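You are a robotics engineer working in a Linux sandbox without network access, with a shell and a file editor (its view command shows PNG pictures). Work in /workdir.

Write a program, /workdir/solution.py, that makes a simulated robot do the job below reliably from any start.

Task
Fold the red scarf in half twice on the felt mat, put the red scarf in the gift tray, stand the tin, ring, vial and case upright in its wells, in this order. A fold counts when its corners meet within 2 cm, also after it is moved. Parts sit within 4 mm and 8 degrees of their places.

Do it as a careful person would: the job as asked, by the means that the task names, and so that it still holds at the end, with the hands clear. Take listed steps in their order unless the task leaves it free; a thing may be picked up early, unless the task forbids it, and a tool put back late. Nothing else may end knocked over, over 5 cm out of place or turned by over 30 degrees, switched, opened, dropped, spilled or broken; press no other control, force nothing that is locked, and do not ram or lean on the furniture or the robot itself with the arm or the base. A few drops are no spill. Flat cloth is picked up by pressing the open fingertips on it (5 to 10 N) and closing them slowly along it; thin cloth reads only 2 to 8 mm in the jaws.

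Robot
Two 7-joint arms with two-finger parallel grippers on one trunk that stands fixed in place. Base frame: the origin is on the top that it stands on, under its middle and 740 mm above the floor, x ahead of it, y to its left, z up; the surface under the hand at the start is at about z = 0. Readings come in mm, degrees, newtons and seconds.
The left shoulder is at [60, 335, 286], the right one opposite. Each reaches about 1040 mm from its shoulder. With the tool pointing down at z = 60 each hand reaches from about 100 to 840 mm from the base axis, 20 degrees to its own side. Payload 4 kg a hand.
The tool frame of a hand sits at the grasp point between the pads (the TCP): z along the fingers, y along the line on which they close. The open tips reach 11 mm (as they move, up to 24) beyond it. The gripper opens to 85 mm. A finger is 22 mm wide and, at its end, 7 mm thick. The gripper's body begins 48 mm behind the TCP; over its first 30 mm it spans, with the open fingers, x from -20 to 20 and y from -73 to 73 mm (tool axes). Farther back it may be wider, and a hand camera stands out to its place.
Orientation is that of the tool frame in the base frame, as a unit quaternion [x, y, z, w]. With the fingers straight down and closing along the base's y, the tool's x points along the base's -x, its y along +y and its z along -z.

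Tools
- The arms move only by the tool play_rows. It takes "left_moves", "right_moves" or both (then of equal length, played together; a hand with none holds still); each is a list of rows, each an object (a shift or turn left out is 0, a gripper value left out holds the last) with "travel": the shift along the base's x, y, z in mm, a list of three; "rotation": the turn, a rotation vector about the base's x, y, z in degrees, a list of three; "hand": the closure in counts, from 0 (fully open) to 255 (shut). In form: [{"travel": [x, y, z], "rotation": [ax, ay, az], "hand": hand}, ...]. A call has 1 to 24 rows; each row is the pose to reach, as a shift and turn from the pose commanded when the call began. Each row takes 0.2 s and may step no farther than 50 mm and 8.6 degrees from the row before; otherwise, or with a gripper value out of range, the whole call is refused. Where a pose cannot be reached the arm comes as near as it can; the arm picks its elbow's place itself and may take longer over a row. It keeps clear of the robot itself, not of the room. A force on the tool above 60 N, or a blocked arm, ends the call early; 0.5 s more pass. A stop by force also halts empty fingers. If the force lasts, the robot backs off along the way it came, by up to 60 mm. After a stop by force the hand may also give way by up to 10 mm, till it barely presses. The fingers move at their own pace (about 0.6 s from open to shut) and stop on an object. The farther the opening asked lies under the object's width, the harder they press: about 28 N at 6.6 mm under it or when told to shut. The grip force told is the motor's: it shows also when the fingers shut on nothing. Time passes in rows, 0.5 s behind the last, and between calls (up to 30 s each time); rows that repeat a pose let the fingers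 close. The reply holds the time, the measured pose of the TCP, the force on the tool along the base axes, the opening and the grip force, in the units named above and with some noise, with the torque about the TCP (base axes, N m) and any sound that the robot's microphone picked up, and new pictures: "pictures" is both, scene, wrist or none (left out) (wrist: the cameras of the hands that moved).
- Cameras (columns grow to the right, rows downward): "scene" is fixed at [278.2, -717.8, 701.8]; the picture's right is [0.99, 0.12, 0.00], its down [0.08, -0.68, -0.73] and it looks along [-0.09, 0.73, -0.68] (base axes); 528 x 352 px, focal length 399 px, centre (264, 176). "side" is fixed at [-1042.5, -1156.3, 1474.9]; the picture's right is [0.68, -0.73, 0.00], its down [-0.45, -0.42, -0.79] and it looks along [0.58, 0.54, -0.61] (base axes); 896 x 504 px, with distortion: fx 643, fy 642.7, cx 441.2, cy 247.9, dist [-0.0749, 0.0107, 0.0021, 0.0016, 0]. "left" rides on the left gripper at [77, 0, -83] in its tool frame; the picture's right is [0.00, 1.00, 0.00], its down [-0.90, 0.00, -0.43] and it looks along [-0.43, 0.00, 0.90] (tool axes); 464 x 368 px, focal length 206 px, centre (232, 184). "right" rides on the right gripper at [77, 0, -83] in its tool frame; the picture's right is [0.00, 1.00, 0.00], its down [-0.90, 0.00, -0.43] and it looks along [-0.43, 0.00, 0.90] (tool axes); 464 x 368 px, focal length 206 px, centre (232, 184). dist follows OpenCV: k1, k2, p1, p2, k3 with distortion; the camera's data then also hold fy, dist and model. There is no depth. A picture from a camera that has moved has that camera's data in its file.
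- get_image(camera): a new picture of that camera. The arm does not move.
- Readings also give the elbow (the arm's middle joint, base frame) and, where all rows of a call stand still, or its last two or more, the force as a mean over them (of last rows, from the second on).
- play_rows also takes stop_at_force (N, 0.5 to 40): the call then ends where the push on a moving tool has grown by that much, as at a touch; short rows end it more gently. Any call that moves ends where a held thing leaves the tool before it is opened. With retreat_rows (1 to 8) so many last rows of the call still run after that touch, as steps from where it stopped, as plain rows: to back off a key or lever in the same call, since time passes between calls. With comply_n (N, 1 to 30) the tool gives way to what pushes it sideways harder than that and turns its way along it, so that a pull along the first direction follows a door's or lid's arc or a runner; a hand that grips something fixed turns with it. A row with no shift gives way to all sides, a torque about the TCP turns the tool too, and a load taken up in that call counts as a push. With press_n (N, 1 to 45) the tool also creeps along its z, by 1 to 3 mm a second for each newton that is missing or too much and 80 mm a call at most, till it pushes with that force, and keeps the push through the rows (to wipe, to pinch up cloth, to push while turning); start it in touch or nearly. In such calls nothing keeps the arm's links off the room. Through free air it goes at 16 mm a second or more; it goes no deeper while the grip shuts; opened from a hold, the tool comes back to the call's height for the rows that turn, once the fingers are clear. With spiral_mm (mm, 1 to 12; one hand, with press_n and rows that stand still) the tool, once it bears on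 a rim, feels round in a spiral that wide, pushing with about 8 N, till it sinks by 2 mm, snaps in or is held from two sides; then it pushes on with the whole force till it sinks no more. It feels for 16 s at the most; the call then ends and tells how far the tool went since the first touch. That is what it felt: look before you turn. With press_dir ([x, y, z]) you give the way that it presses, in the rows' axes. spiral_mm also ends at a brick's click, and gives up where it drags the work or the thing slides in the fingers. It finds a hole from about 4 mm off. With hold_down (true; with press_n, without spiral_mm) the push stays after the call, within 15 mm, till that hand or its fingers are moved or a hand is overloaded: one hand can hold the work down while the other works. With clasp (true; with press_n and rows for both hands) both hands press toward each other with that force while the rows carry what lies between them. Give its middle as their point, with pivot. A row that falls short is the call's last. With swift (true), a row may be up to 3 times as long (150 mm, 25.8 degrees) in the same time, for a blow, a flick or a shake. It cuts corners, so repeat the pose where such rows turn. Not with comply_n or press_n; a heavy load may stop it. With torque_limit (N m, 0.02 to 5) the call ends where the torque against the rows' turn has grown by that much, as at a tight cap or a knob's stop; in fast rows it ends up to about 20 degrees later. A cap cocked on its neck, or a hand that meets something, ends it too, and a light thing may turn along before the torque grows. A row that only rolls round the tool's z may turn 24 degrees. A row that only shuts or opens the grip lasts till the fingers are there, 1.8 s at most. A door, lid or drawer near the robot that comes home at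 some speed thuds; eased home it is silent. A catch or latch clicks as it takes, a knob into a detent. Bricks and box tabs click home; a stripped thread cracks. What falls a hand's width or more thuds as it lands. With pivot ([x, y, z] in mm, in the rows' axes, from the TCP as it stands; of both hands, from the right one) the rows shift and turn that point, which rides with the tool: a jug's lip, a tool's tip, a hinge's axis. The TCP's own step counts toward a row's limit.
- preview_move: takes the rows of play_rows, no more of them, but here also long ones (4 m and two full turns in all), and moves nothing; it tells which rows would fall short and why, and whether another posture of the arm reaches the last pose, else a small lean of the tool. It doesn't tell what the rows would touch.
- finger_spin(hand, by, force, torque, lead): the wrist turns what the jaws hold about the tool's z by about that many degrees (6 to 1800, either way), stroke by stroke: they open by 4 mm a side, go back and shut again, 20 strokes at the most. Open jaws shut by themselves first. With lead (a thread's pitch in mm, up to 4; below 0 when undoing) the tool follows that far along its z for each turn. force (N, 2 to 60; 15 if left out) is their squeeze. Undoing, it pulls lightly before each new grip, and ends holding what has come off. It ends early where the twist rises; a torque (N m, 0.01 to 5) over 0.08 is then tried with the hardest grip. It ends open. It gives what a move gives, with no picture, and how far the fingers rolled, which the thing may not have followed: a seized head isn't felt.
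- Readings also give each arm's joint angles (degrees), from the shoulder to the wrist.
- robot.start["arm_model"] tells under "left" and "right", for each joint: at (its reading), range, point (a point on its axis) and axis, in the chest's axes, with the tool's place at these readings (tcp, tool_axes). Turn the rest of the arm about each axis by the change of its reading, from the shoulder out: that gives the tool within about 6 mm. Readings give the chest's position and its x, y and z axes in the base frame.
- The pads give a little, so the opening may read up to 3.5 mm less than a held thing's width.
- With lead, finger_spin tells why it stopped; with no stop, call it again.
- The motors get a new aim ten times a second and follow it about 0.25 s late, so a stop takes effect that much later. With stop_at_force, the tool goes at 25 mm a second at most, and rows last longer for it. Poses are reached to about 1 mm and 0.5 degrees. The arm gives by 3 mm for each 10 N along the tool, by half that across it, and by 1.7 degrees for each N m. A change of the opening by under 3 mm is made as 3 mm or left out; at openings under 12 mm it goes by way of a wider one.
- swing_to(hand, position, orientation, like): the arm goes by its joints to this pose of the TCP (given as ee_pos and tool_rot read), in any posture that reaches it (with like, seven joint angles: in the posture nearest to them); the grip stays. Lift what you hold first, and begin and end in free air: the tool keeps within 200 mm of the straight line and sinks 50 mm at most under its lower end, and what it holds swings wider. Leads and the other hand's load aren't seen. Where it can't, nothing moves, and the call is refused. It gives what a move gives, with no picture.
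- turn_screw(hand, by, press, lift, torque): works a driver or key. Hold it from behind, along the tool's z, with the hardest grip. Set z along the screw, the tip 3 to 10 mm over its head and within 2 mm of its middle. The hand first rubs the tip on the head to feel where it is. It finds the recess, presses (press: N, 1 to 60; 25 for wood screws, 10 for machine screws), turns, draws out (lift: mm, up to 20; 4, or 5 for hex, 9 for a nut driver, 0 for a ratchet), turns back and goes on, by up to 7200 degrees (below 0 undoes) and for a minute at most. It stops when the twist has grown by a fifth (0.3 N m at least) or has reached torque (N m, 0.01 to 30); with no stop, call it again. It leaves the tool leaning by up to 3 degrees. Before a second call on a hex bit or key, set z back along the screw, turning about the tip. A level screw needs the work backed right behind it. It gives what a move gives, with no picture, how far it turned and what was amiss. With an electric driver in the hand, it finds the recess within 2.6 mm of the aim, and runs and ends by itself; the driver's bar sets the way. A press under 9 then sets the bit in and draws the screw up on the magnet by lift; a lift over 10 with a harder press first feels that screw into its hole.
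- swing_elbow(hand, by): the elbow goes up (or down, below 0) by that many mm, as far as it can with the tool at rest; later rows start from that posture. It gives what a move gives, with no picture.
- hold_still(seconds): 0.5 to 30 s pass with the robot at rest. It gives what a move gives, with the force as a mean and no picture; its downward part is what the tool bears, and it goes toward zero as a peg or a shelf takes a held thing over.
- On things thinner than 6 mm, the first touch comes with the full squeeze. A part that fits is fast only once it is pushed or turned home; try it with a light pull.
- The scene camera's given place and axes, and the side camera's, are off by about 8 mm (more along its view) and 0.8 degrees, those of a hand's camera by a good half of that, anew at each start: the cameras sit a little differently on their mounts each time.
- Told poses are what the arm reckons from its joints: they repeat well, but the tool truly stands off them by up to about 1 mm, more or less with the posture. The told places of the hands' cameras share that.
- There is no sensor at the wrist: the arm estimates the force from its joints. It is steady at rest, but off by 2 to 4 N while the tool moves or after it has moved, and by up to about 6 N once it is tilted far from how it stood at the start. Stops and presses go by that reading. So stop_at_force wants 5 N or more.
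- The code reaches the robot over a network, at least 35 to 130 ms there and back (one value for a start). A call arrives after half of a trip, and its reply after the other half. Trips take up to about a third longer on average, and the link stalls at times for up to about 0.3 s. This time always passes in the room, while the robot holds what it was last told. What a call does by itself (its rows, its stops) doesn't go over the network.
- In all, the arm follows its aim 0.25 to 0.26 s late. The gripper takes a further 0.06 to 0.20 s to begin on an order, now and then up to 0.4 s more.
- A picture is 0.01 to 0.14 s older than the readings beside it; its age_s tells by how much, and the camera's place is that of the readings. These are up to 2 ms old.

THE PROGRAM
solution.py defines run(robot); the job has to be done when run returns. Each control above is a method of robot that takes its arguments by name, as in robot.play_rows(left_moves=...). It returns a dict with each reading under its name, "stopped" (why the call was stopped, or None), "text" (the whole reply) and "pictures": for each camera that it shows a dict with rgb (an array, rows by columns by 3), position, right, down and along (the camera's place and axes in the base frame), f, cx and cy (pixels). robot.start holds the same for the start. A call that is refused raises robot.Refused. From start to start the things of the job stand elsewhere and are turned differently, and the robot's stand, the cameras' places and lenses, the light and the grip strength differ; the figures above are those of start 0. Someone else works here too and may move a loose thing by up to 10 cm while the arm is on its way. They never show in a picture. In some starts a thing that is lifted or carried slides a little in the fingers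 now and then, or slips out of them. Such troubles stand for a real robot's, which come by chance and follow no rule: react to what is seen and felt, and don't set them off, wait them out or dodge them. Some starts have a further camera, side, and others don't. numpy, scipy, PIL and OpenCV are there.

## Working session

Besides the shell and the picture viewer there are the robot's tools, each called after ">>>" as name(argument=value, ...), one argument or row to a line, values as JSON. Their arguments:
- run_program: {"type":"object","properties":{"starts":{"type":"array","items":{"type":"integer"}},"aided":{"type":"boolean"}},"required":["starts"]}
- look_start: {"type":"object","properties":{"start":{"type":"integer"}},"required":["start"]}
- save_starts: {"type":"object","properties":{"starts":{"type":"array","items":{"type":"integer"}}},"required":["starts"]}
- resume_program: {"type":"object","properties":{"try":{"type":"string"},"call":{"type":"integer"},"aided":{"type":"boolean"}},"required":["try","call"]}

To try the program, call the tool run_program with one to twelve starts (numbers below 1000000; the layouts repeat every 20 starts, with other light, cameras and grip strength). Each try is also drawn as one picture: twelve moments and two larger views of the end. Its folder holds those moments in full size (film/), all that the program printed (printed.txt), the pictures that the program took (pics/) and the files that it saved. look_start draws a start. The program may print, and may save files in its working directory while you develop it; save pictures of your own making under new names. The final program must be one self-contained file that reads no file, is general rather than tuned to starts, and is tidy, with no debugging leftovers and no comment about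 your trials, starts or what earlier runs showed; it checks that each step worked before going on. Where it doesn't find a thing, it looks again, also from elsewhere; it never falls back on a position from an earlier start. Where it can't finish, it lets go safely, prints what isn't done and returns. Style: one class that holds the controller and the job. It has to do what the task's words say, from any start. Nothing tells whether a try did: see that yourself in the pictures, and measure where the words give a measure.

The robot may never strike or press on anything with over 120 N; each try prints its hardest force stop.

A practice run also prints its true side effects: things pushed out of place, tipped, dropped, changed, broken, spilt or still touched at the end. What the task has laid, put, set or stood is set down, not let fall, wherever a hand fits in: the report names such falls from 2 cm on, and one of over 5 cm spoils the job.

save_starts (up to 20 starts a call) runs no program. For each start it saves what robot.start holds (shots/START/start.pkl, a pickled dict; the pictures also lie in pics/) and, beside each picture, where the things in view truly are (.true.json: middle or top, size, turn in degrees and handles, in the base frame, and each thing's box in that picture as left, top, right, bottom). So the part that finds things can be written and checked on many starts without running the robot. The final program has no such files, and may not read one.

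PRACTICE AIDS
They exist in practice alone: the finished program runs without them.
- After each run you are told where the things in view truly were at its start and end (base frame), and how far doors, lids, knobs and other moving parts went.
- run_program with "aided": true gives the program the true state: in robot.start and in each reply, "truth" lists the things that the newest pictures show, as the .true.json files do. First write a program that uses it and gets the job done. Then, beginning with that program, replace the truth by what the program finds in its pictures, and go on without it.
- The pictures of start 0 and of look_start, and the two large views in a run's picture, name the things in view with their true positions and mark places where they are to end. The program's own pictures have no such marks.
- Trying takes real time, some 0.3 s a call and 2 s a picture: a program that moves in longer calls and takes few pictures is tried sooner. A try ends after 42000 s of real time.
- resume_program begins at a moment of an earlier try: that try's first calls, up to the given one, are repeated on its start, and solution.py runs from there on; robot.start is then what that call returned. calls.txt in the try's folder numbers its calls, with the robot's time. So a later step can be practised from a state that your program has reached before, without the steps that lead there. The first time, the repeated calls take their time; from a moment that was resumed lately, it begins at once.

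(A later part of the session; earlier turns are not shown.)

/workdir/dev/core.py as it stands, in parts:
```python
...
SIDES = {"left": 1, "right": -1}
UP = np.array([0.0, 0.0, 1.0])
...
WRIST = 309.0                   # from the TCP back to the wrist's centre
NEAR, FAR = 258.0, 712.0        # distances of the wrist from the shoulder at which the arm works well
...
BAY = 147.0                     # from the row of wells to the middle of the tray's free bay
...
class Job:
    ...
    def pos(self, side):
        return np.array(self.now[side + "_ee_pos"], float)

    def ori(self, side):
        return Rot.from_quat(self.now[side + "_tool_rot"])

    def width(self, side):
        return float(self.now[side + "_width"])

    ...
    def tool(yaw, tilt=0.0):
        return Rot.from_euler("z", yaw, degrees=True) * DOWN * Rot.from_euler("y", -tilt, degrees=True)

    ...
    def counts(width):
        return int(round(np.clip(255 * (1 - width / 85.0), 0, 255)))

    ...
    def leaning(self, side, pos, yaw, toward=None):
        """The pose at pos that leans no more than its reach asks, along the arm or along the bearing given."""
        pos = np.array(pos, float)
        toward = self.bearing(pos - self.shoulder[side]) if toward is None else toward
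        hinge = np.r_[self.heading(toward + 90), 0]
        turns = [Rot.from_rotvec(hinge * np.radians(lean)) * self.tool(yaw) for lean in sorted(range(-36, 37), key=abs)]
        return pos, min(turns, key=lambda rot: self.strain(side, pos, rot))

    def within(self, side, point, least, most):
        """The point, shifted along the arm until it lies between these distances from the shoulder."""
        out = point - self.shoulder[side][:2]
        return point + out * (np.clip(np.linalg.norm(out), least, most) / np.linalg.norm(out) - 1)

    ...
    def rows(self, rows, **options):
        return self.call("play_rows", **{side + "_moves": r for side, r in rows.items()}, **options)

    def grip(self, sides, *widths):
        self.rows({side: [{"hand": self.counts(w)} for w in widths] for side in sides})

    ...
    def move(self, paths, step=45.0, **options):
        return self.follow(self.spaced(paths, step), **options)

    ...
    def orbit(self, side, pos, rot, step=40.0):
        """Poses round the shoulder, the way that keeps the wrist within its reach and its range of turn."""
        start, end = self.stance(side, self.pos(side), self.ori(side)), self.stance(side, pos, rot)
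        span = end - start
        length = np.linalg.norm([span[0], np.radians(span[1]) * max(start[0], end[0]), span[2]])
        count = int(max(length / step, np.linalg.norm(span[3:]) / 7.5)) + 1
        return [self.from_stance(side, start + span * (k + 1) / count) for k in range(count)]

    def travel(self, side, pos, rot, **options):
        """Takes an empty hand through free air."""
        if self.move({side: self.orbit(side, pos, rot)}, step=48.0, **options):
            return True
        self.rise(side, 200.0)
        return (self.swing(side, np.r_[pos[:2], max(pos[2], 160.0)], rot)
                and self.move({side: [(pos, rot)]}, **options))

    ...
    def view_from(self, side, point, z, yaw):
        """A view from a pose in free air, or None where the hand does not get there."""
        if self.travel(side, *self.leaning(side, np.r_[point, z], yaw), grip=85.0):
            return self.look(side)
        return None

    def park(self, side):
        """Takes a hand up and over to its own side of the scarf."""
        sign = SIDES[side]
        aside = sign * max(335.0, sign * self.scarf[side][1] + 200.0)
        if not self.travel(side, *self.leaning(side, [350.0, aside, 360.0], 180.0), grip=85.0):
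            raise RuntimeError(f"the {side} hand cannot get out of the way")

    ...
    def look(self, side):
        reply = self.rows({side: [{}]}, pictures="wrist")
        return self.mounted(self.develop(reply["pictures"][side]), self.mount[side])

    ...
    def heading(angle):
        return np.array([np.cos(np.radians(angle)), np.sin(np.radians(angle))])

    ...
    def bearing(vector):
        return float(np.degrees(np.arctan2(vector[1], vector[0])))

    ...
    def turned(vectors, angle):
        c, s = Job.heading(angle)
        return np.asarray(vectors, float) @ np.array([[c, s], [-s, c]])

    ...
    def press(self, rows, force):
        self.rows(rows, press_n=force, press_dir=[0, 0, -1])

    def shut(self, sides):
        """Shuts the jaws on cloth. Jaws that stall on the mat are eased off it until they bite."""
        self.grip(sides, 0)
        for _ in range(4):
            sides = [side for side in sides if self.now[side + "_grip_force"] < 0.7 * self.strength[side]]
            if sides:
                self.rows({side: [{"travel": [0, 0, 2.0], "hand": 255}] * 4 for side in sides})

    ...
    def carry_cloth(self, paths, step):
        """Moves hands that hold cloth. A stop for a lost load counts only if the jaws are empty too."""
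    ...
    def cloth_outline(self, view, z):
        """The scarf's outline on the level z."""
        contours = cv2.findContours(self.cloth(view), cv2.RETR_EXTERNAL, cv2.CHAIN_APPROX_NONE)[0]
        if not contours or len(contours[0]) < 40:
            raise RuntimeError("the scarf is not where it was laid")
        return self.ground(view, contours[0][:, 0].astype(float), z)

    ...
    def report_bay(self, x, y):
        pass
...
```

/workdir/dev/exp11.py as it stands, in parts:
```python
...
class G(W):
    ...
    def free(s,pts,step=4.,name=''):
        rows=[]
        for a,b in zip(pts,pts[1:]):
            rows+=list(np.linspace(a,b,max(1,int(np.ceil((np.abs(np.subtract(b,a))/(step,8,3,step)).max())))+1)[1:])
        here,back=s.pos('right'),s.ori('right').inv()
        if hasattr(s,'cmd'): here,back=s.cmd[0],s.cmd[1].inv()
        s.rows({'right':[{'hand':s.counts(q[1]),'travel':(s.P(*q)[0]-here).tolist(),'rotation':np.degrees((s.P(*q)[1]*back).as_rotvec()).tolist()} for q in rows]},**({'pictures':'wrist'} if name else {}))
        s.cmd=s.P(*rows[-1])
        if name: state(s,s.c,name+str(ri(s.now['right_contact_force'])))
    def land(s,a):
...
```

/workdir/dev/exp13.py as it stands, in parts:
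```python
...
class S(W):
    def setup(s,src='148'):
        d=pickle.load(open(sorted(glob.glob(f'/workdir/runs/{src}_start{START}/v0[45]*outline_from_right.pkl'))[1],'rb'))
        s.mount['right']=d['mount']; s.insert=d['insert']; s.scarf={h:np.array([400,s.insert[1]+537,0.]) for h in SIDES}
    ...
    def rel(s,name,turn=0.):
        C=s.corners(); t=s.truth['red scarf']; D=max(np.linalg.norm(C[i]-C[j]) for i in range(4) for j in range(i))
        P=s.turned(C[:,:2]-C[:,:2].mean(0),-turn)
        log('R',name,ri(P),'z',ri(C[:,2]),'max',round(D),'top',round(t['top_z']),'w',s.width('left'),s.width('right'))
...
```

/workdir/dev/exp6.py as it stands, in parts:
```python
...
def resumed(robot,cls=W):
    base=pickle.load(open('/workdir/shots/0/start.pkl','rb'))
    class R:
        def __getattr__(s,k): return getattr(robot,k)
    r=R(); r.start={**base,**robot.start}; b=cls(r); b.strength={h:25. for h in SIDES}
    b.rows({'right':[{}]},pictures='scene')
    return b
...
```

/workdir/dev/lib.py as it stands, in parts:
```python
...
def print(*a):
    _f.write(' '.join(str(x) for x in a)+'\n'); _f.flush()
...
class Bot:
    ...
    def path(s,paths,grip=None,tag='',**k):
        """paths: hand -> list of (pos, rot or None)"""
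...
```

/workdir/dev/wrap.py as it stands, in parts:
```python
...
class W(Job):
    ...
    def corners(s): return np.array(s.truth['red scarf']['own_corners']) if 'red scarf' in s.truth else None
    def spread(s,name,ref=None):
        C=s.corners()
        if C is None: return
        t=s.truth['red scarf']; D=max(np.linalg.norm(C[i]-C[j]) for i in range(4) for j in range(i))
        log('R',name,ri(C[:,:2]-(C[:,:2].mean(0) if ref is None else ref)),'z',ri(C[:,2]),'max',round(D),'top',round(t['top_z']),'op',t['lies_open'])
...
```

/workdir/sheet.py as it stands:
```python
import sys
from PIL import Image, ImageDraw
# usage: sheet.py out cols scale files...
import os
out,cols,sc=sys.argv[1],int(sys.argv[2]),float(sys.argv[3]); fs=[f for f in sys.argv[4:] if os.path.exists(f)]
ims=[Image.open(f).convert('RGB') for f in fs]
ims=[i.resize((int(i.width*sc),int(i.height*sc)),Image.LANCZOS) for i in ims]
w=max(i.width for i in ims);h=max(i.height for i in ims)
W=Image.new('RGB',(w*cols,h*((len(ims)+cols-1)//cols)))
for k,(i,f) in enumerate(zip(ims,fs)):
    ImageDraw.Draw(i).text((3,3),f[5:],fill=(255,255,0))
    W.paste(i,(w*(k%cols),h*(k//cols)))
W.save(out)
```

View /tmp/s.png

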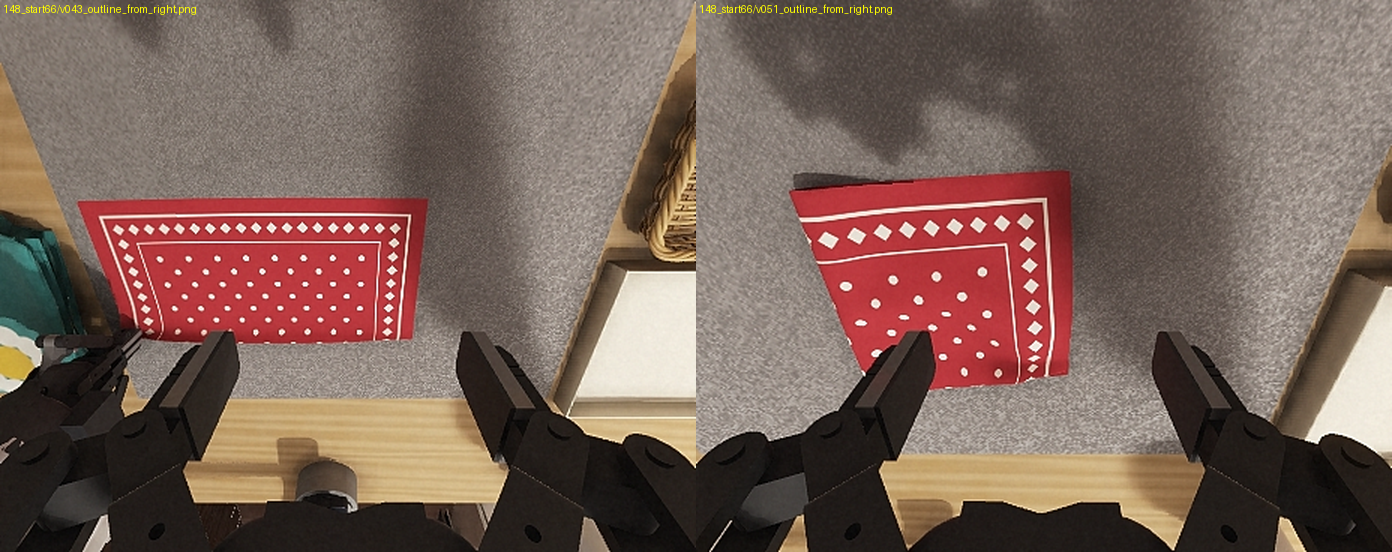

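```bash
cd /workdir && cat > dev/exp14.py <<'E'
from exp13 import *
class P(S):
    def measure(s):
        C=s.corners(); s.c=np.array([C[:,0].max(),C[:,1].min()]); s.rel('before')
        view=s.view_from('right',s.within('right',s.c+[-110,20],250,660),160.,180.)
        o=s.cloth_outline(view,10.); band=o[(o[:,1]<s.c[1]+45)]; s.kx=band[:,0].min(); s.ky=o[o[:,0]<s.kx+40][:,1].min()
        log('R K',ri(np.array([s.kx,s.ky])-s.c))
    def regrip(s,depth=36.,inset=20.,force=8.):
        s.travel('right',*s.leaning('right',np.r_[s.c+[60,-200],200.],180.))
        w0=depth+12; rot=s.tool(270.)
        at=lambda w,above: (np.array([s.kx+depth-w/2,s.ky+inset,MAT+2.5+above+s.tip(w)]),rot)
        s.travel('left',*at(w0,90),grip=w0); s.move({'left':[at(w0,15),at(w0,1)]},step=25.)
        s.press({'left':[{}]*4},force)
        s.press({'left':[{'hand':s.counts(w),'travel':(at(w,0)[0]-at(w0,0)[0]).tolist()} for w in np.linspace(w0,7,6)[1:]]},force)
        s.shut(['left']); s.k=s.pos('left'); s.rel('regrip')
    def kpose(s,th,R,turn):
        n=np.r_[s.heading(225),0]; c,si=s.heading(th); r0=(s.k[:2]-s.c)@n[:2]
        r=r0+(R-r0)*min(1,th/60)
        return s.k+n*(r*c-r0)+UP*r*si,s.tool(270.+turn*th/90,12*min(1,th/60))
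    def peel(s,ths,R=100.,turn=25.,last=0):
        for th in ths:
            s.carry_cloth({'left':[s.kpose(t,R,turn) for t in np.linspace(last,th,int(abs(th-last)/12)+2)[1:]]},15.); last=th
            s.rows({'right':[{}]},pictures='both'); log('R th',th,'at',ri(s.corners()[:,:2].mean(0)-s.c)); s.rel('peel')
    def watch(s):
        s.travel('right',np.r_[s.c+s.heading(-45)*35,70.],s.tool(135.,20.),grip=85.)
def first(s):
    s.setup(); s.measure(); s.regrip(); s.peel([30]); s.watch(); s.peel([30,55,80,105],last=30)
E
cat > solution.py <<'E'
import sys; sys.path.insert(0,'/workdir/dev')
from exp14 import *
def run(robot): first(resumed(robot,P))
E
```

```text
(no output)
```

>>> resume_program(
  try="148_start66",
  call=51,
  aided=true,
)

```text
start 66: the program ran to its end; ended at 152 s after 24 calls; force stops 0; side effects: neckerchief is still touched; picture: runs/168_start66/film.png
truly, at the start (base frame, mm): red scarf middle [400.0, -47.0, 3.0], its own corners [[220.0, 133.0, 3.0], [220.0, -227.0, 3.0], [580.0, -227.0, 3.0], [580.0, 133.0, 3.0]], 100% lying open; felt mat top [460.0, -27.0, 3.0], turned 90.0 degrees; gift tray top [292.0, -438.0, 4.0], turned 90.0 degrees; hair pin tin middle [269.0, -767.0, 13.0], turned 86.0 degrees; wooden scarf ring middle [412.0, -722.0, 13.0], turned 141.0 degrees; glitter vial middle [91.0, -730.0, 21.0], turned -140.0 degrees; brooch case middle [123.0, -661.0, 15.0], turned 90.0 degrees; bare hair stick middle [232.0, -847.0, 22.0], turned -90.0 degrees; bare hair stick middle [232.0, -885.0, 22.0], turned -90.0 degrees; stick rest middle [210.0, -885.0, 11.0], turned -90.0 degrees; bare hair stick middle [232.0, -923.0, 22.0], turned -90.0 degrees; gift tray middle [292.0, -478.0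, 15.0], turned -90.0 degrees
truly, at the end (base frame, mm): red scarf middle [404.0, -9.0, 43.0], its own corners [[495.0, -87.0, 19.0], [461.0, -112.0, 17.0], [469.0, -111.0, 24.0], [475.0, -96.0, 34.0]], 14% lying open; felt mat top [460.0, -27.0, 3.0], turned 90.0 degrees; gift tray top [292.0, -438.0, 4.0], turned 90.0 degrees; hair pin tin middle [269.0, -767.0, 13.0], turned 86.0 degrees; wooden scarf ring middle [412.0, -722.0, 13.0], turned 141.0 degrees; glitter vial middle [91.0, -730.0, 21.0], turned -140.0 degrees; brooch case middle [123.0, -661.0, 15.0], turned 90.0 degrees; small wicker basket middle [496.0, -487.0, 20.0], turned -90.0 degrees; folded teal t-shirt middle [345.0, 368.0, 31.0], turned -89.0 degrees; folded teal t-shirt middle [355.0, 372.0, 10.0], turned -91.0 degrees; gift tray middle [292.0, -478.0, 15.0], turned -90.0 degrees
```

```bash
cd /workdir; grep '^R' runs/168_start66/log.txt; ls runs/168_start66/*.png; python3 sheet.py /tmp/s.png 3 1.0 $(ls runs/168_start66/v*peel*.png | tail -10 | grep -v left | head -9)
```

```text
R before [[2,-2],[0,3],[4,1],[-6,-3]] z [4,3,4,4] max 10 top 26 w 85.2 85.2
R K [-172,-2]
R regrip [[2,-4],[0,4],[4,2],[-6,-3]] z [5,3,4,4] max 11 top 34 w 2.0 85.2
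R th 30 at [-8,0]
R peel [[2,-2],[3,4],[4,2],[-8,-4]] z [8,5,6,8] max 14 top 68 w 2.0 85.2
R th 30 at [-8,-1]
R peel [[1,-2],[2,4],[4,1],[-8,-4]] z [8,5,6,9] max 13 top 68 w 2.0 85.2
R th 55 at [-12,-2]
R peel [[3,0],[2,4],[3,0],[-8,-4]] z [13,8,11,16] max 15 top 100 w 2.0 85.2
R th 80 at [-8,5]
R peel [[10,6],[-4,-3],[-2,-4],[-4,1]] z [22,12,19,31] max 20 top 117 w 2.0 85.2
R th 105 at [2,16]
R peel [[20,14],[-14,-10],[-6,-10],[0,6]] z [19,17,23,34] max 42 top 116 w 2.0 85.2
runs/168_start66/film.png
runs/168_start66/v001_resumed_scene.png
runs/168_start66/v003_measure_right.png
runs/168_start66/v015_peel_right.png
runs/168_start66/v015_peel_scene.png
runs/168_start66/v018_peel_right.png
runs/168_start66/v018_peel_scene.png
runs/168_start66/v020_peel_right.png
runs/168_start66/v020_peel_scene.png
runs/168_start66/v022_peel_right.png
runs/168_start66/v022_peel_scene.png
runs/168_start66/v024_peel_right.png
runs/168_start66/v024_peel_scene.png
```

View /tmp/s.png

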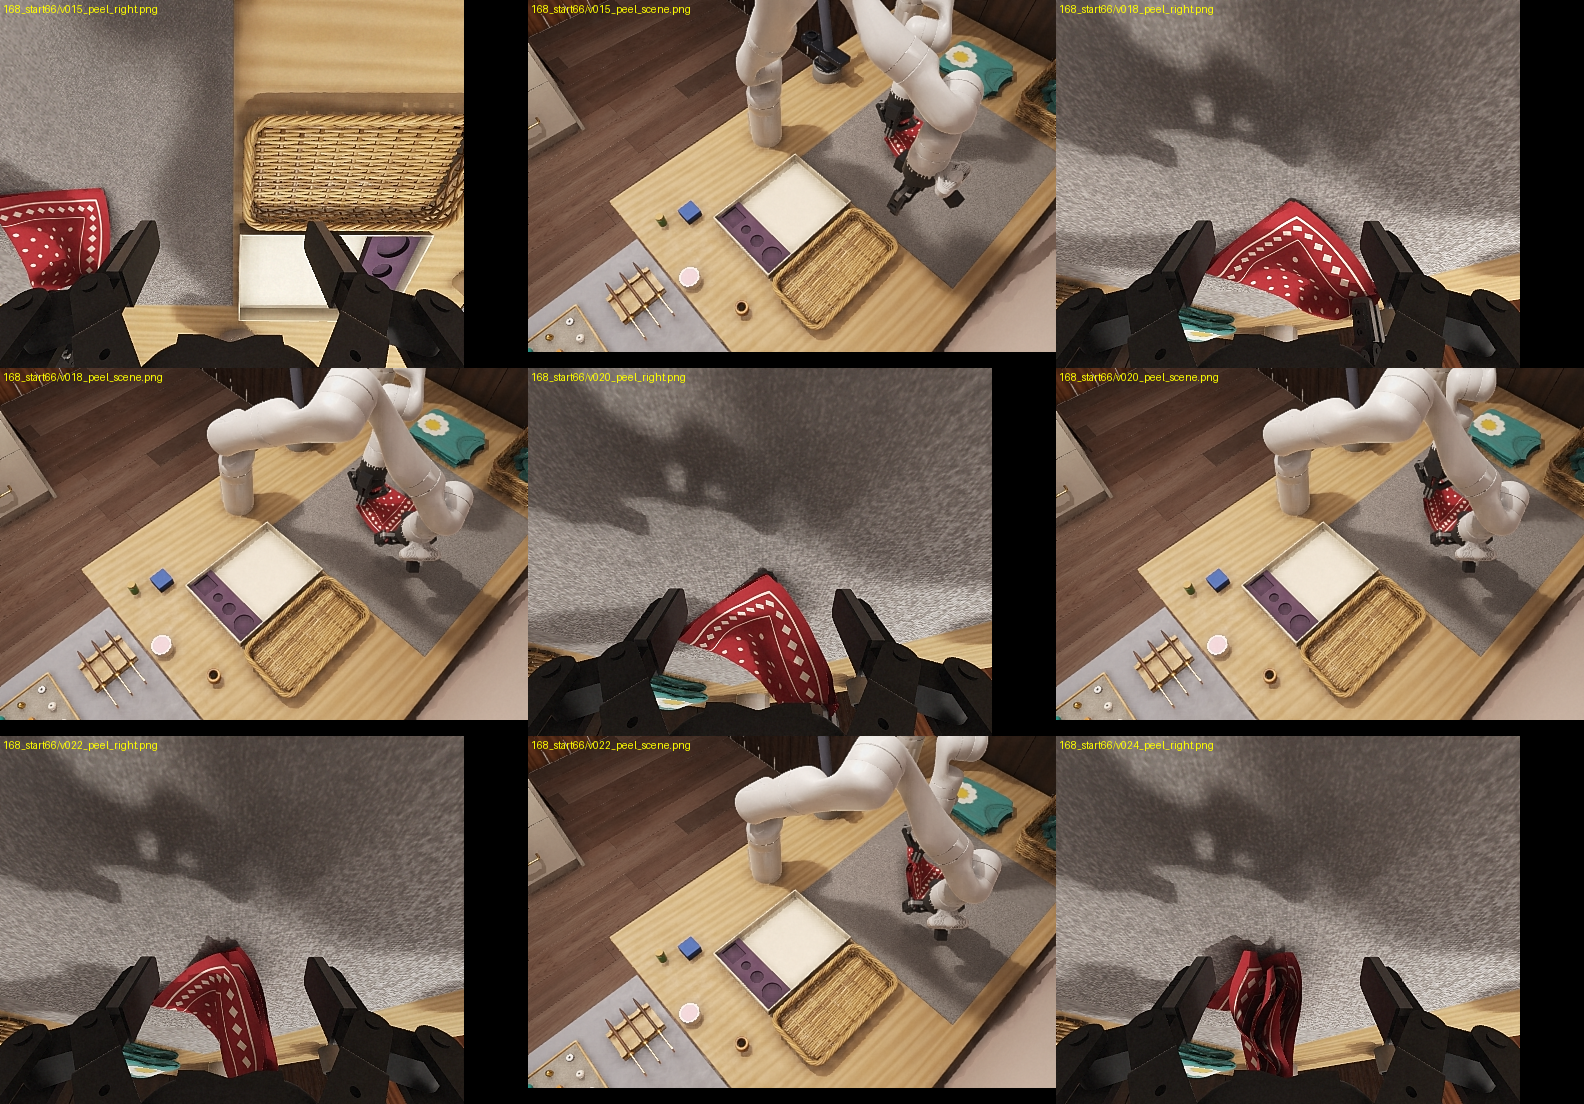

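```bash
cd /workdir
cat >> dev/exp14.py <<'E'
class Q(P):
    def jaw(s,tips,lat,w,above=0.,d=28.,roll=20.,tilt=30.):
        u,v=np.r_[s.heading(135),0],np.r_[s.heading(225),0]
        lean=Rot.from_rotvec(np.cross(UP,v)*np.radians(roll)); rot=lean*s.tool(135.,tilt)
        low=11*np.sin(np.radians(tilt))+7*np.sin(np.radians(roll))
        face=np.r_[tips,MAT+1+low+above]+u*d+v*lat
        return face-lean.apply(v)*w/2-rot.apply(UP)*s.tip(w),rot
    def seq(s,poses,widths,**k):
        here,back=s.pos('right'),s.ori('right').inv()
        s.rows({'right':[{'hand':s.counts(w),'travel':(p-here).tolist(),'rotation':np.degrees((r*back).as_rotvec()).tolist()} for (p,r),w in zip(poses,widths)]},**k)
    def intool(s,name):
        C=s.corners(); T=s.ori('right').inv().apply(C-s.pos('right')); D=max(np.linalg.norm(C[i]-C[j]) for i in range(4) for j in range(i))
        log('R',name,'tool',ri(T),'max',round(D),'w',s.width('right'),'F',ri(s.now['right_contact_force']))
    def grab(s,out=34.,w0=56.,**k):
        tips=s.c+[-12,0]
        s.travel('right',*s.jaw(tips,out,w0,70,**k),grip=w0); s.move({'right':[s.jaw(tips,out,w0,0,**k)]},step=18.,pictures='wrist'); s.intool('open')
        F=np.linspace(0,1,6)[1:]; W=[w0+(6-w0)*f for f in F]
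        s.seq([s.jaw(tips,out*(1-f),w,**k) for f,w in zip(F,W)],W); s.rows({'right':[{'hand':255}]},pictures='wrist'); s.intool('shut')
    def hang(s):
        s.grip(['left'],26.); s.move({'left':[s.pos('left')+[-20,20,70]]},pictures='wrist'); s.intool('let')
        s.park('left')
        here,inward=s.pos('right')[:2],s.heading(135.)
        s.carry_cloth({'right':[s.leaning('right',np.r_[here+inward*run,z],135.) for run,z in ((20,60),(60,170),(70,DROOP+90))]},30.)
        s.rows({'right':[{}]},pictures='both'); s.intool('hang')
    def lay(s,yaw=90.):
        bay=s.insert[:2]+s.turned([0,BAY+3],s.insert[5])
        trail=max((s.insert[5]+a for a in (135.,45.)),key=lambda a:min(np.linalg.norm(bay+run*s.heading(a)-s.shoulder['right'][:2]) for run in (124,-46)))
        bay+=s.turned([12*s.heading(trail-s.insert[5])[0],0],s.insert[5])
        over=lambda run,z: s.leaning('right',np.r_[bay+run*s.heading(trail),z],trail+yaw)
        s.carry_cloth({'right':s.orbit('right',*over(124,DROOP+90),step=28.)},45.)
        s.rows({'right':[{}]*5},pictures='both'); s.intool(f'over {trail:.0f}')
        s.carry_cloth({'right':[over(*p) for p in ((124,DROOP+55),(104,DROOP+25),(-31,62),(-72,32))]},20.); s.look('right'); s.intool('laid')
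        s.grip(['right'],15,25); s.move({'right':[s.pos('right')+30*UP,over(-62,110)]})
        view=s.view_from('right',s.within('right',bay,260,640),220.,180.)
        s.report_bay(*s.turned(s.cloth_outline(view,10.)-s.insert[:2],-s.insert[5]).T); s.spread('tray',bay)
def second(s):
    s.setup(); s.measure(); s.regrip(); s.peel([65]); s.grab(); s.hang(); s.lay()
E
cat > solution.py <<'E'
import sys; sys.path.insert(0,'/workdir/dev')
from exp14 import *
def run(robot): second(resumed(robot,Q))
E
```

```text
(no output)
```

>>> resume_program(
  try="148_start66",
  call=51,
  aided=true,
)

```text
start 66: the program ran to its end; ended at 180 s after 32 calls; force stops 0; side effects: none; picture: runs/169_start66/film.png
truly, at the start (base frame, mm): red scarf middle [400.0, -47.0, 3.0], its own corners [[220.0, 133.0, 3.0], [220.0, -227.0, 3.0], [580.0, -227.0, 3.0], [580.0, 133.0, 3.0]], 100% lying open; felt mat top [460.0, -27.0, 3.0], turned 90.0 degrees; gift tray top [292.0, -438.0, 4.0], turned 90.0 degrees; hair pin tin middle [269.0, -767.0, 13.0], turned 86.0 degrees; wooden scarf ring middle [412.0, -722.0, 13.0], turned 141.0 degrees; glitter vial middle [91.0, -730.0, 21.0], turned -140.0 degrees; brooch case middle [123.0, -661.0, 15.0], turned 90.0 degrees; bare hair stick middle [232.0, -847.0, 22.0], turned -90.0 degrees; bare hair stick middle [232.0, -885.0, 22.0], turned -90.0 degrees; stick rest middle [210.0, -885.0, 11.0], turned -90.0 degrees; bare hair stick middle [232.0, -923.0, 22.0], turned -90.0 degrees; gift tray middle [292.0, -478.0, 15.0], turned -90.0 degrees
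truly, at the end (base frame, mm): red scarf middle [268.0, -432.0, 25.0], its own corners [[265.0, -510.0, 19.0], [257.0, -508.0, 21.0], [255.0, -512.0, 25.0], [251.0, -508.0, 24.0]], 12% lying open; felt mat top [460.0, -27.0, 3.0], turned 90.0 degrees; gift tray top [292.0, -438.0, 4.0], turned 90.0 degrees; hair pin tin middle [269.0, -767.0, 13.0], turned 86.0 degrees; wooden scarf ring middle [412.0, -722.0, 13.0], turned 141.0 degrees; glitter vial middle [91.0, -730.0, 21.0], turned -140.0 degrees; brooch case middle [123.0, -661.0, 15.0], turned 90.0 degrees; gift tray middle [292.0, -478.0, 15.0], turned -90.0 degrees; small wicker basket middle [496.0, -487.0, 20.0], turned -90.0 degrees; folded teal t-shirt middle [345.0, 368.0, 31.0], turned -89.0 degrees; folded teal t-shirt middle [355.0, 372.0, 10.0], turned -91.0 degrees
```

```bash
cd /workdir; grep '^R' runs/169_start66/log.txt; python3 sheet.py /tmp/s.png 3 1.0 $(ls runs/169_start66/v*.png | grep -v -e resumed -e measure -e peel| head -9)
```

```text
R before [[2,-2],[0,3],[4,1],[-6,-3]] z [4,3,4,4] max 10 top 26 w 85.2 85.2
R K [-172,-2]
R regrip [[3,-2],[0,4],[3,2],[-6,-3]] z [4,3,4,4] max 10 top 33 w 2.0 85.2
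R th 65 at [-7,1]
R peel [[2,1],[3,3],[5,0],[-10,-3]] z [17,12,14,22] max 17 top 108 w 2.0 85.2
R open tool [[32,-11,11],[34,-11,16],[36,-11,12],[23,-2,6]] max 17 w 56.4 F [0,0,0]
R shut tool [[26,-1,6],[23,2,10],[26,-1,5],[19,1,2]] max 9 w 2.4 F [0,0,-1]
R let tool [[26,-1,6],[23,3,11],[26,-1,5],[19,0,2]] max 10 w 2.4 F [0,0,0]
R hang tool [[27,-1,6],[24,2,10],[26,1,5],[20,1,3]] max 8 w 2.4 F [1,0,0]
R over 45 tool [[26,-1,6],[24,1,11],[26,1,5],[19,1,4]] max 9 w 2.4 F [0,0,0]
R laid tool [[26,-2,6],[23,0,10],[24,0,4],[19,0,4]] max 9 w 2.4 F [1,2,3]
R bay [-123,68,-76,92]
R tray [[-36,-76],[-44,-74],[-46,-78],[-50,-74]] z [19,21,25,24] max 15 top 74 op 0.12
```

View /tmp/s.png

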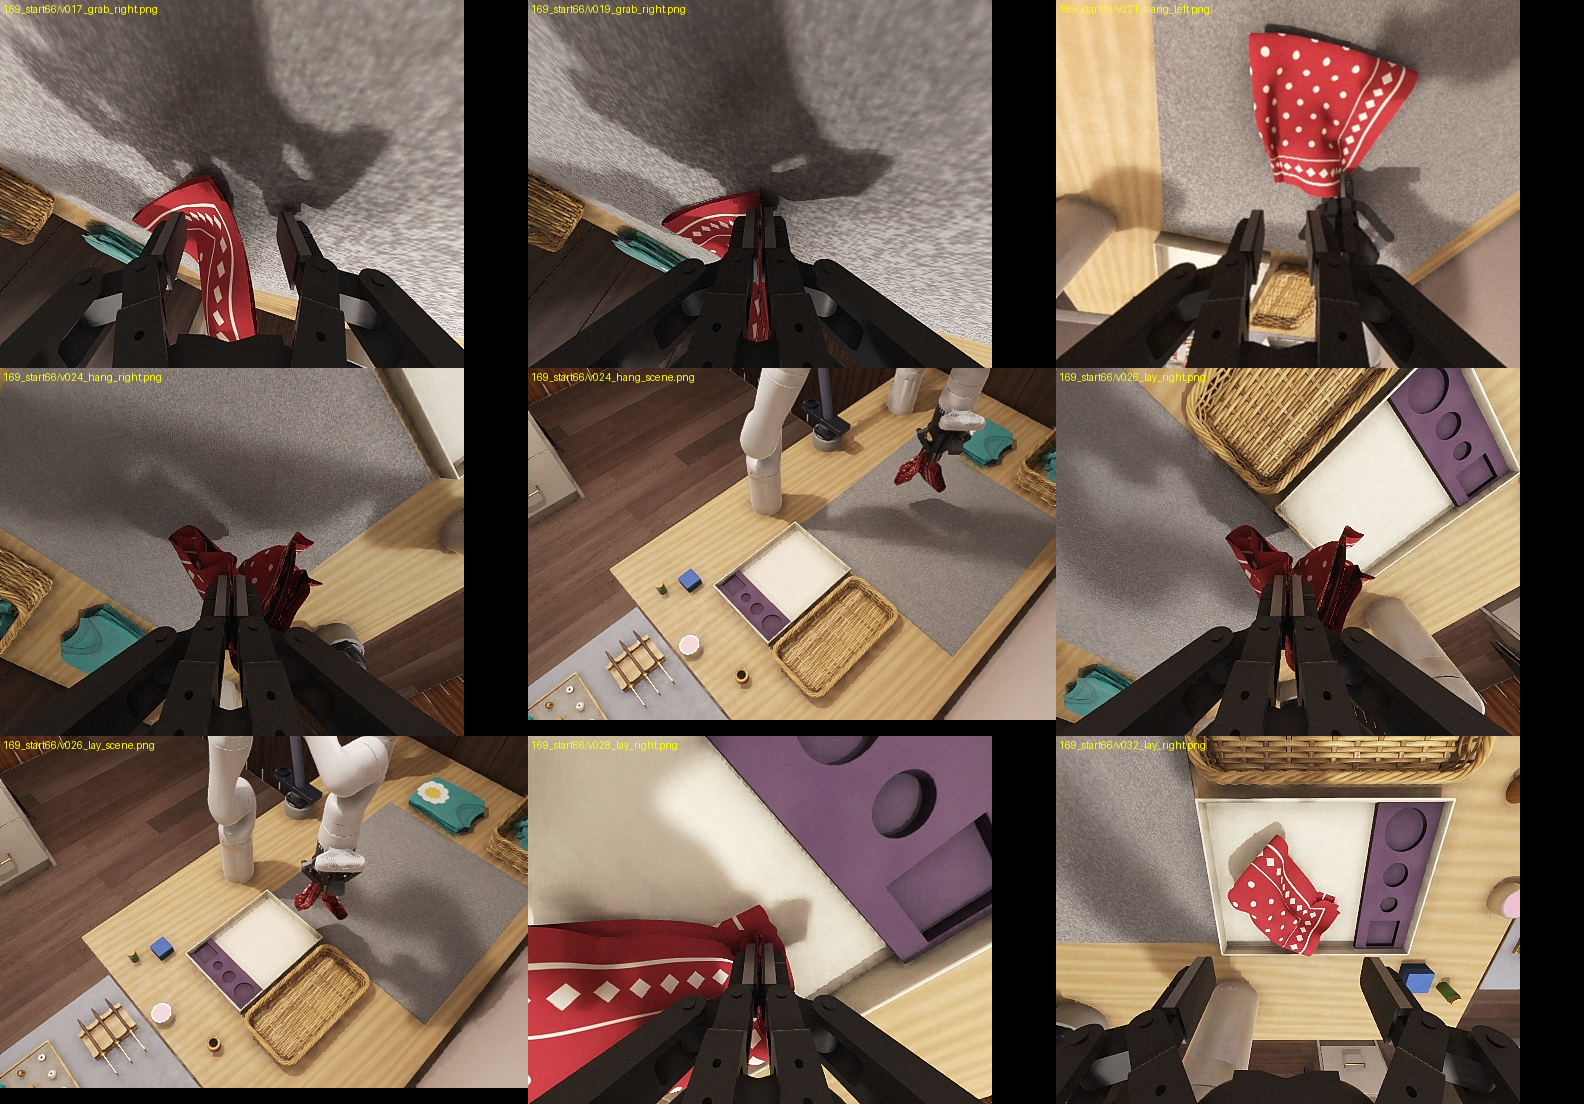

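```bash
cd /workdir
sed -n 40,70p dev/exp13.py
```

```text
        p0=s.abreast(*at(W0,0))
        s.press({h:[{'hand':s.counts(w),'travel':(s.abreast(*at(w,0))[h][0]-p0[h][0]).tolist()} for w in np.linspace(W0,6,8)[1:]] for h in SIDES},force)
        s.shut(SIDES); s.rows({h:[{}] for h in SIDES},pictures='both'); s.rel('shut')
        g=apex-n*depth; H=215.
        s.carry_cloth(s.both([(g-n*a,z,angle,half,r) for a,z,r in ((0,20,roll),(25,70,0),(55,150,0),(60,H,0))]),25.)
        s.rows({h:[{}]*3 for h in SIDES},pictures='scene'); s.rel('hang')
        ta=s.insert[5]; bay=s.insert[:2]+s.turned([0,BAY],ta); u=s.heading(ta)
        a,b=g-n*60,bay-u*100
        s.carry_cloth(s.both([(a+(b-a)*f+[40*np.sin(np.pi*f),0],H,angle+(90+ta-angle)*min(1,1.3*f),half,layroll*f) for f in np.linspace(0,1,9)[1:]]),30.)
        s.rows({h:[{}]*5 for h in SIDES},pictures='scene'); s.rel('over',90)
        s.carry_cloth(s.both([(bay+u*x,z,90+ta,half,r) for x,z,r in ((-98,175,layroll),(-85,150,layroll),(35,42,layroll),(58,16,layroll*.6))]),20.)
        s.rows({h:[{}] for h in SIDES},pictures='both'); s.rel('laid',-90)
        s.grip(SIDES,12,22); s.move({h:[s.pos(h)+25*UP,s.pos(h)+90*UP] for h in SIDES},step=25.)
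        s.rows({h:[{}] for h in SIDES},pictures='both'); s.rel('tray',-90); log('R corners-bay',ri(s.corners()[:,:2].mean(0)-bay))
```

```bash
cd /workdir && cat >> dev/exp14.py <<'E'
class T(Q):
    def pair(s,middle,z,angle,half,roll=0.):
        along,across=np.r_[s.heading(angle),0],np.r_[s.heading(angle-90),0]
        tilts,rolls=np.mgrid[14:41,-40:41].reshape(2,-1).astype(float); poses={}
        for side,sign in SIDES.items():
            tip=np.r_[middle,z]+sign*half*along
            t,r=np.radians([sign*tilts,rolls])[...,None]
            wrists=tip+(WRIST+24)*(np.sin(t)*along+np.cos(t)*(np.sin(r)*across+np.cos(r)*UP))
            reach=np.linalg.norm(wrists-s.shoulder[side],axis=1)
            cramp=np.max([NEAR-reach,reach-FAR,(200 if side=='left' else 240)-wrists[:,0],0*reach],0)
            k=np.argmin(100*cramp+(rolls-roll)**2+tilts**2)
            rot=Rot.from_rotvec(along*np.radians(rolls[k]))*Rot.from_rotvec(across*np.radians(-sign*tilts[k]))*s.tool(angle+45+45*sign)
            poses[side]=(tip-24*rot.apply(UP),rot)
        return poses
    def both(s,stations):
        P=[s.pair(*q) for q in stations]; return {h:[p[h] for p in P] for h in SIDES}
    def two(s,layroll=28.):
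        tips={h:s.pos(h)+24*s.ori(h).apply(UP) for h in SIDES}; span=tips['left']-tips['right']
        half=np.linalg.norm(span)/2+2; mid=(tips['left']+tips['right'])[:2]/2; angle=s.bearing(span)%360; H=205.
        log('R span',ri(span),r1(half),r1(angle))
        n=s.heading(angle-90)
        s.carry_cloth(s.both([(mid+n*a,z,angle,half) for a,z in ((15,115),(35,H))]),25.)
        s.rows({h:[{}]*3 for h in SIDES},pictures='both'); s.rel('hang'); s.intool('hang')
        ta=s.insert[5]; bay=s.insert[:2]+s.turned([0,BAY],ta); u=s.heading(ta); bay=bay+s.turned([0,-2],ta)
        a,b=mid+n*35,bay-u*100
        s.carry_cloth(s.both([(a+(b-a)*f+[40*np.sin(np.pi*f),0],H,angle+(90+ta-angle)*min(1,1.5*f),half,layroll*f) for f in np.linspace(0,1,9)[1:]]),30.)
        s.rows({h:[{}]*5 for h in SIDES},pictures='scene'); s.rel('over',90)
        s.carry_cloth(s.both([(bay+u*x,z,90+ta,half,r) for x,z,r in ((-98,175,layroll),(-85,150,layroll),(35,42,layroll),(60,16,layroll))]),20.)
        s.rows({h:[{}] for h in SIDES},pictures='both'); s.rel('laid',-90); s.intool('laid')
        s.grip(SIDES,12,22); s.move({h:[s.pos(h)-d*s.ori(h).apply(UP) for d in (35,100)] for h in SIDES},step=20.)
        s.rows({h:[{}] for h in SIDES},pictures='both'); s.rel('tray',-90); log('R corners-bay',ri(s.corners()[:,:2].mean(0)-bay))
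def third(s):
    s.setup(); s.measure(); s.regrip(depth=32.); s.peel([62]); s.grab(); s.two()
E
cat > solution.py <<'E'
import sys; sys.path.insert(0,'/workdir/dev')
from exp14 import *
def run(robot): third(resumed(robot,T))
E
cd dev && python3 - <<'E'
import numpy as np
from core import *
# check the sign of the lean: left must lean along +along
s=Job
for angle in (180,90):
    along,across=np.r_[s.heading(angle),0],np.r_[s.heading(angle-90),0]
    for side,sign in SIDES.items():
        rot=Rot.from_rotvec(along*np.radians(10))*Rot.from_rotvec(across*np.radians(-sign*20))*s.tool(angle+45+45*sign)
        b=-rot.apply(UP); print(angle,side,(b@along).round(2),(b@across).round(2),'cam',rot.apply([1,0,0]).round(2))
E
```

```text
180 left 0.34 0.16 cam [ 0.    0.98 -0.17]
180 right -0.34 0.16 cam [ 0.94 -0.06 -0.34]
90 left 0.34 0.16 cam [ 0.98 -0.   -0.17]
90 right -0.34 0.16 cam [-0.06 -0.94 -0.34]
```

>>> resume_program(
  try="148_start66",
  call=51,
  aided=true,
)

```text
start 66: the program ran to its end; ended at 162 s after 24 calls; force stops 0; side effects: none; picture: runs/170_start66/film.png
truly, at the start (base frame, mm): red scarf middle [400.0, -47.0, 3.0], its own corners [[220.0, 133.0, 3.0], [220.0, -227.0, 3.0], [580.0, -227.0, 3.0], [580.0, 133.0, 3.0]], 100% lying open; felt mat top [460.0, -27.0, 3.0], turned 90.0 degrees; gift tray top [292.0, -438.0, 4.0], turned 90.0 degrees; hair pin tin middle [269.0, -767.0, 13.0], turned 86.0 degrees; wooden scarf ring middle [412.0, -722.0, 13.0], turned 141.0 degrees; glitter vial middle [91.0, -730.0, 21.0], turned -140.0 degrees; brooch case middle [123.0, -661.0, 15.0], turned 90.0 degrees; bare hair stick middle [232.0, -847.0, 22.0], turned -90.0 degrees; bare hair stick middle [232.0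, -885.0, 22.0], turned -90.0 degrees; stick rest middle [210.0, -885.0, 11.0], turned -90.0 degrees; bare hair stick middle [232.0, -923.0, 22.0], turned -90.0 degrees; gift tray middle [292.0, -478.0, 15.0], turned -90.0 degrees
truly, at the end (base frame, mm): red scarf middle [300.0, -398.0, 18.0], its own corners [[368.0, -531.0, 18.0], [387.0, -385.0, 4.0], [384.0, -391.0, 4.0], [363.0, -521.0, 15.0]], 26% lying open; felt mat top [460.0, -27.0, 3.0], turned 90.0 degrees; gift tray top [292.0, -438.0, 4.0], turned 90.0 degrees; hair pin tin middle [269.0, -767.0, 13.0], turned 86.0 degrees; wooden scarf ring middle [412.0, -722.0, 13.0], turned 141.0 degrees; glitter vial middle [91.0, -730.0, 21.0], turned -140.0 degrees; brooch case middle [123.0, -661.0, 15.0], turned 90.0 degrees; small wicker basket middle [500.0, -486.0, 20.0], turned -89.0 degrees; gift tray middle [292.0, -478.0, 15.0], turned -90.0 degrees; bare hair stick middle [232.0, -847.0, 22.0], turned -90.0 degrees; bare hair stick middle [232.0, -885.0, 22.0], turned -90.0 degrees; stick rest middle [210.0, -885.0, 11.0], turned -90.0 degrees; bare hair stick middle [232.0, -923.0, 22.0], turned -90.0 degrees
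```

```bash
cd /workdir; grep '^R' runs/170_start66/log.txt; cat runs/170_start66/printed.txt | tail -5; python3 sheet.py /tmp/s.png 3 1.0 $(ls runs/170_start66/v*two*.png | tail -10 | head -10)
```

```text
R before [[2,-2],[0,3],[4,1],[-6,-3]] z [4,3,4,4] max 10 top 26 w 85.2 85.2
R K [-172,-3]
R regrip [[1,-4],[0,4],[4,2],[-5,-2]] z [5,3,4,4] max 10 top 32 w 1.6 85.2
R th 62 at [-8,1]
R peel [[-2,-3],[4,5],[8,3],[-10,-4]] z [12,3,4,13] max 21 top 100 w 1.6 85.2
R open tool [[32,-4,12],[37,-9,24],[40,-11,21],[26,2,12]] max 21 w 56.4 F [0,0,0]
R shut tool [[31,0,12],[32,-2,20],[36,0,17],[23,1,11]] max 14 w 1.6 F [0,1,0]
R span [-81,22,75] 58.4 165.1
R hang [[16,20],[-14,-18],[-11,-24],[10,22]] z [208,3,4,212] max 214 top 227 w 1.6 2.0
R hang tool [[30,0,13],[61,45,216],[64,49,214],[23,0,10]] max 214 w 2.0 F [0,1,-1]
R over [[-76,87],[76,-87],[68,-86],[-68,86]] z [208,4,4,212] max 308 top 226 w 1.6 1.6
R laid [[74,-16],[-72,17],[-66,14],[65,-15]] z [19,4,4,23] max 150 top 55 w 1.6 1.6
R laid tool [[31,-1,12],[-111,-37,47],[-105,-34,47],[21,0,11]] max 150 w 1.6 F [0,1,0]
R tray [[74,-8],[-72,12],[-66,9],[64,-13]] z [18,4,4,15] max 148 top 56 w 21.6 21.6
R corners-bay [83,-18]
```

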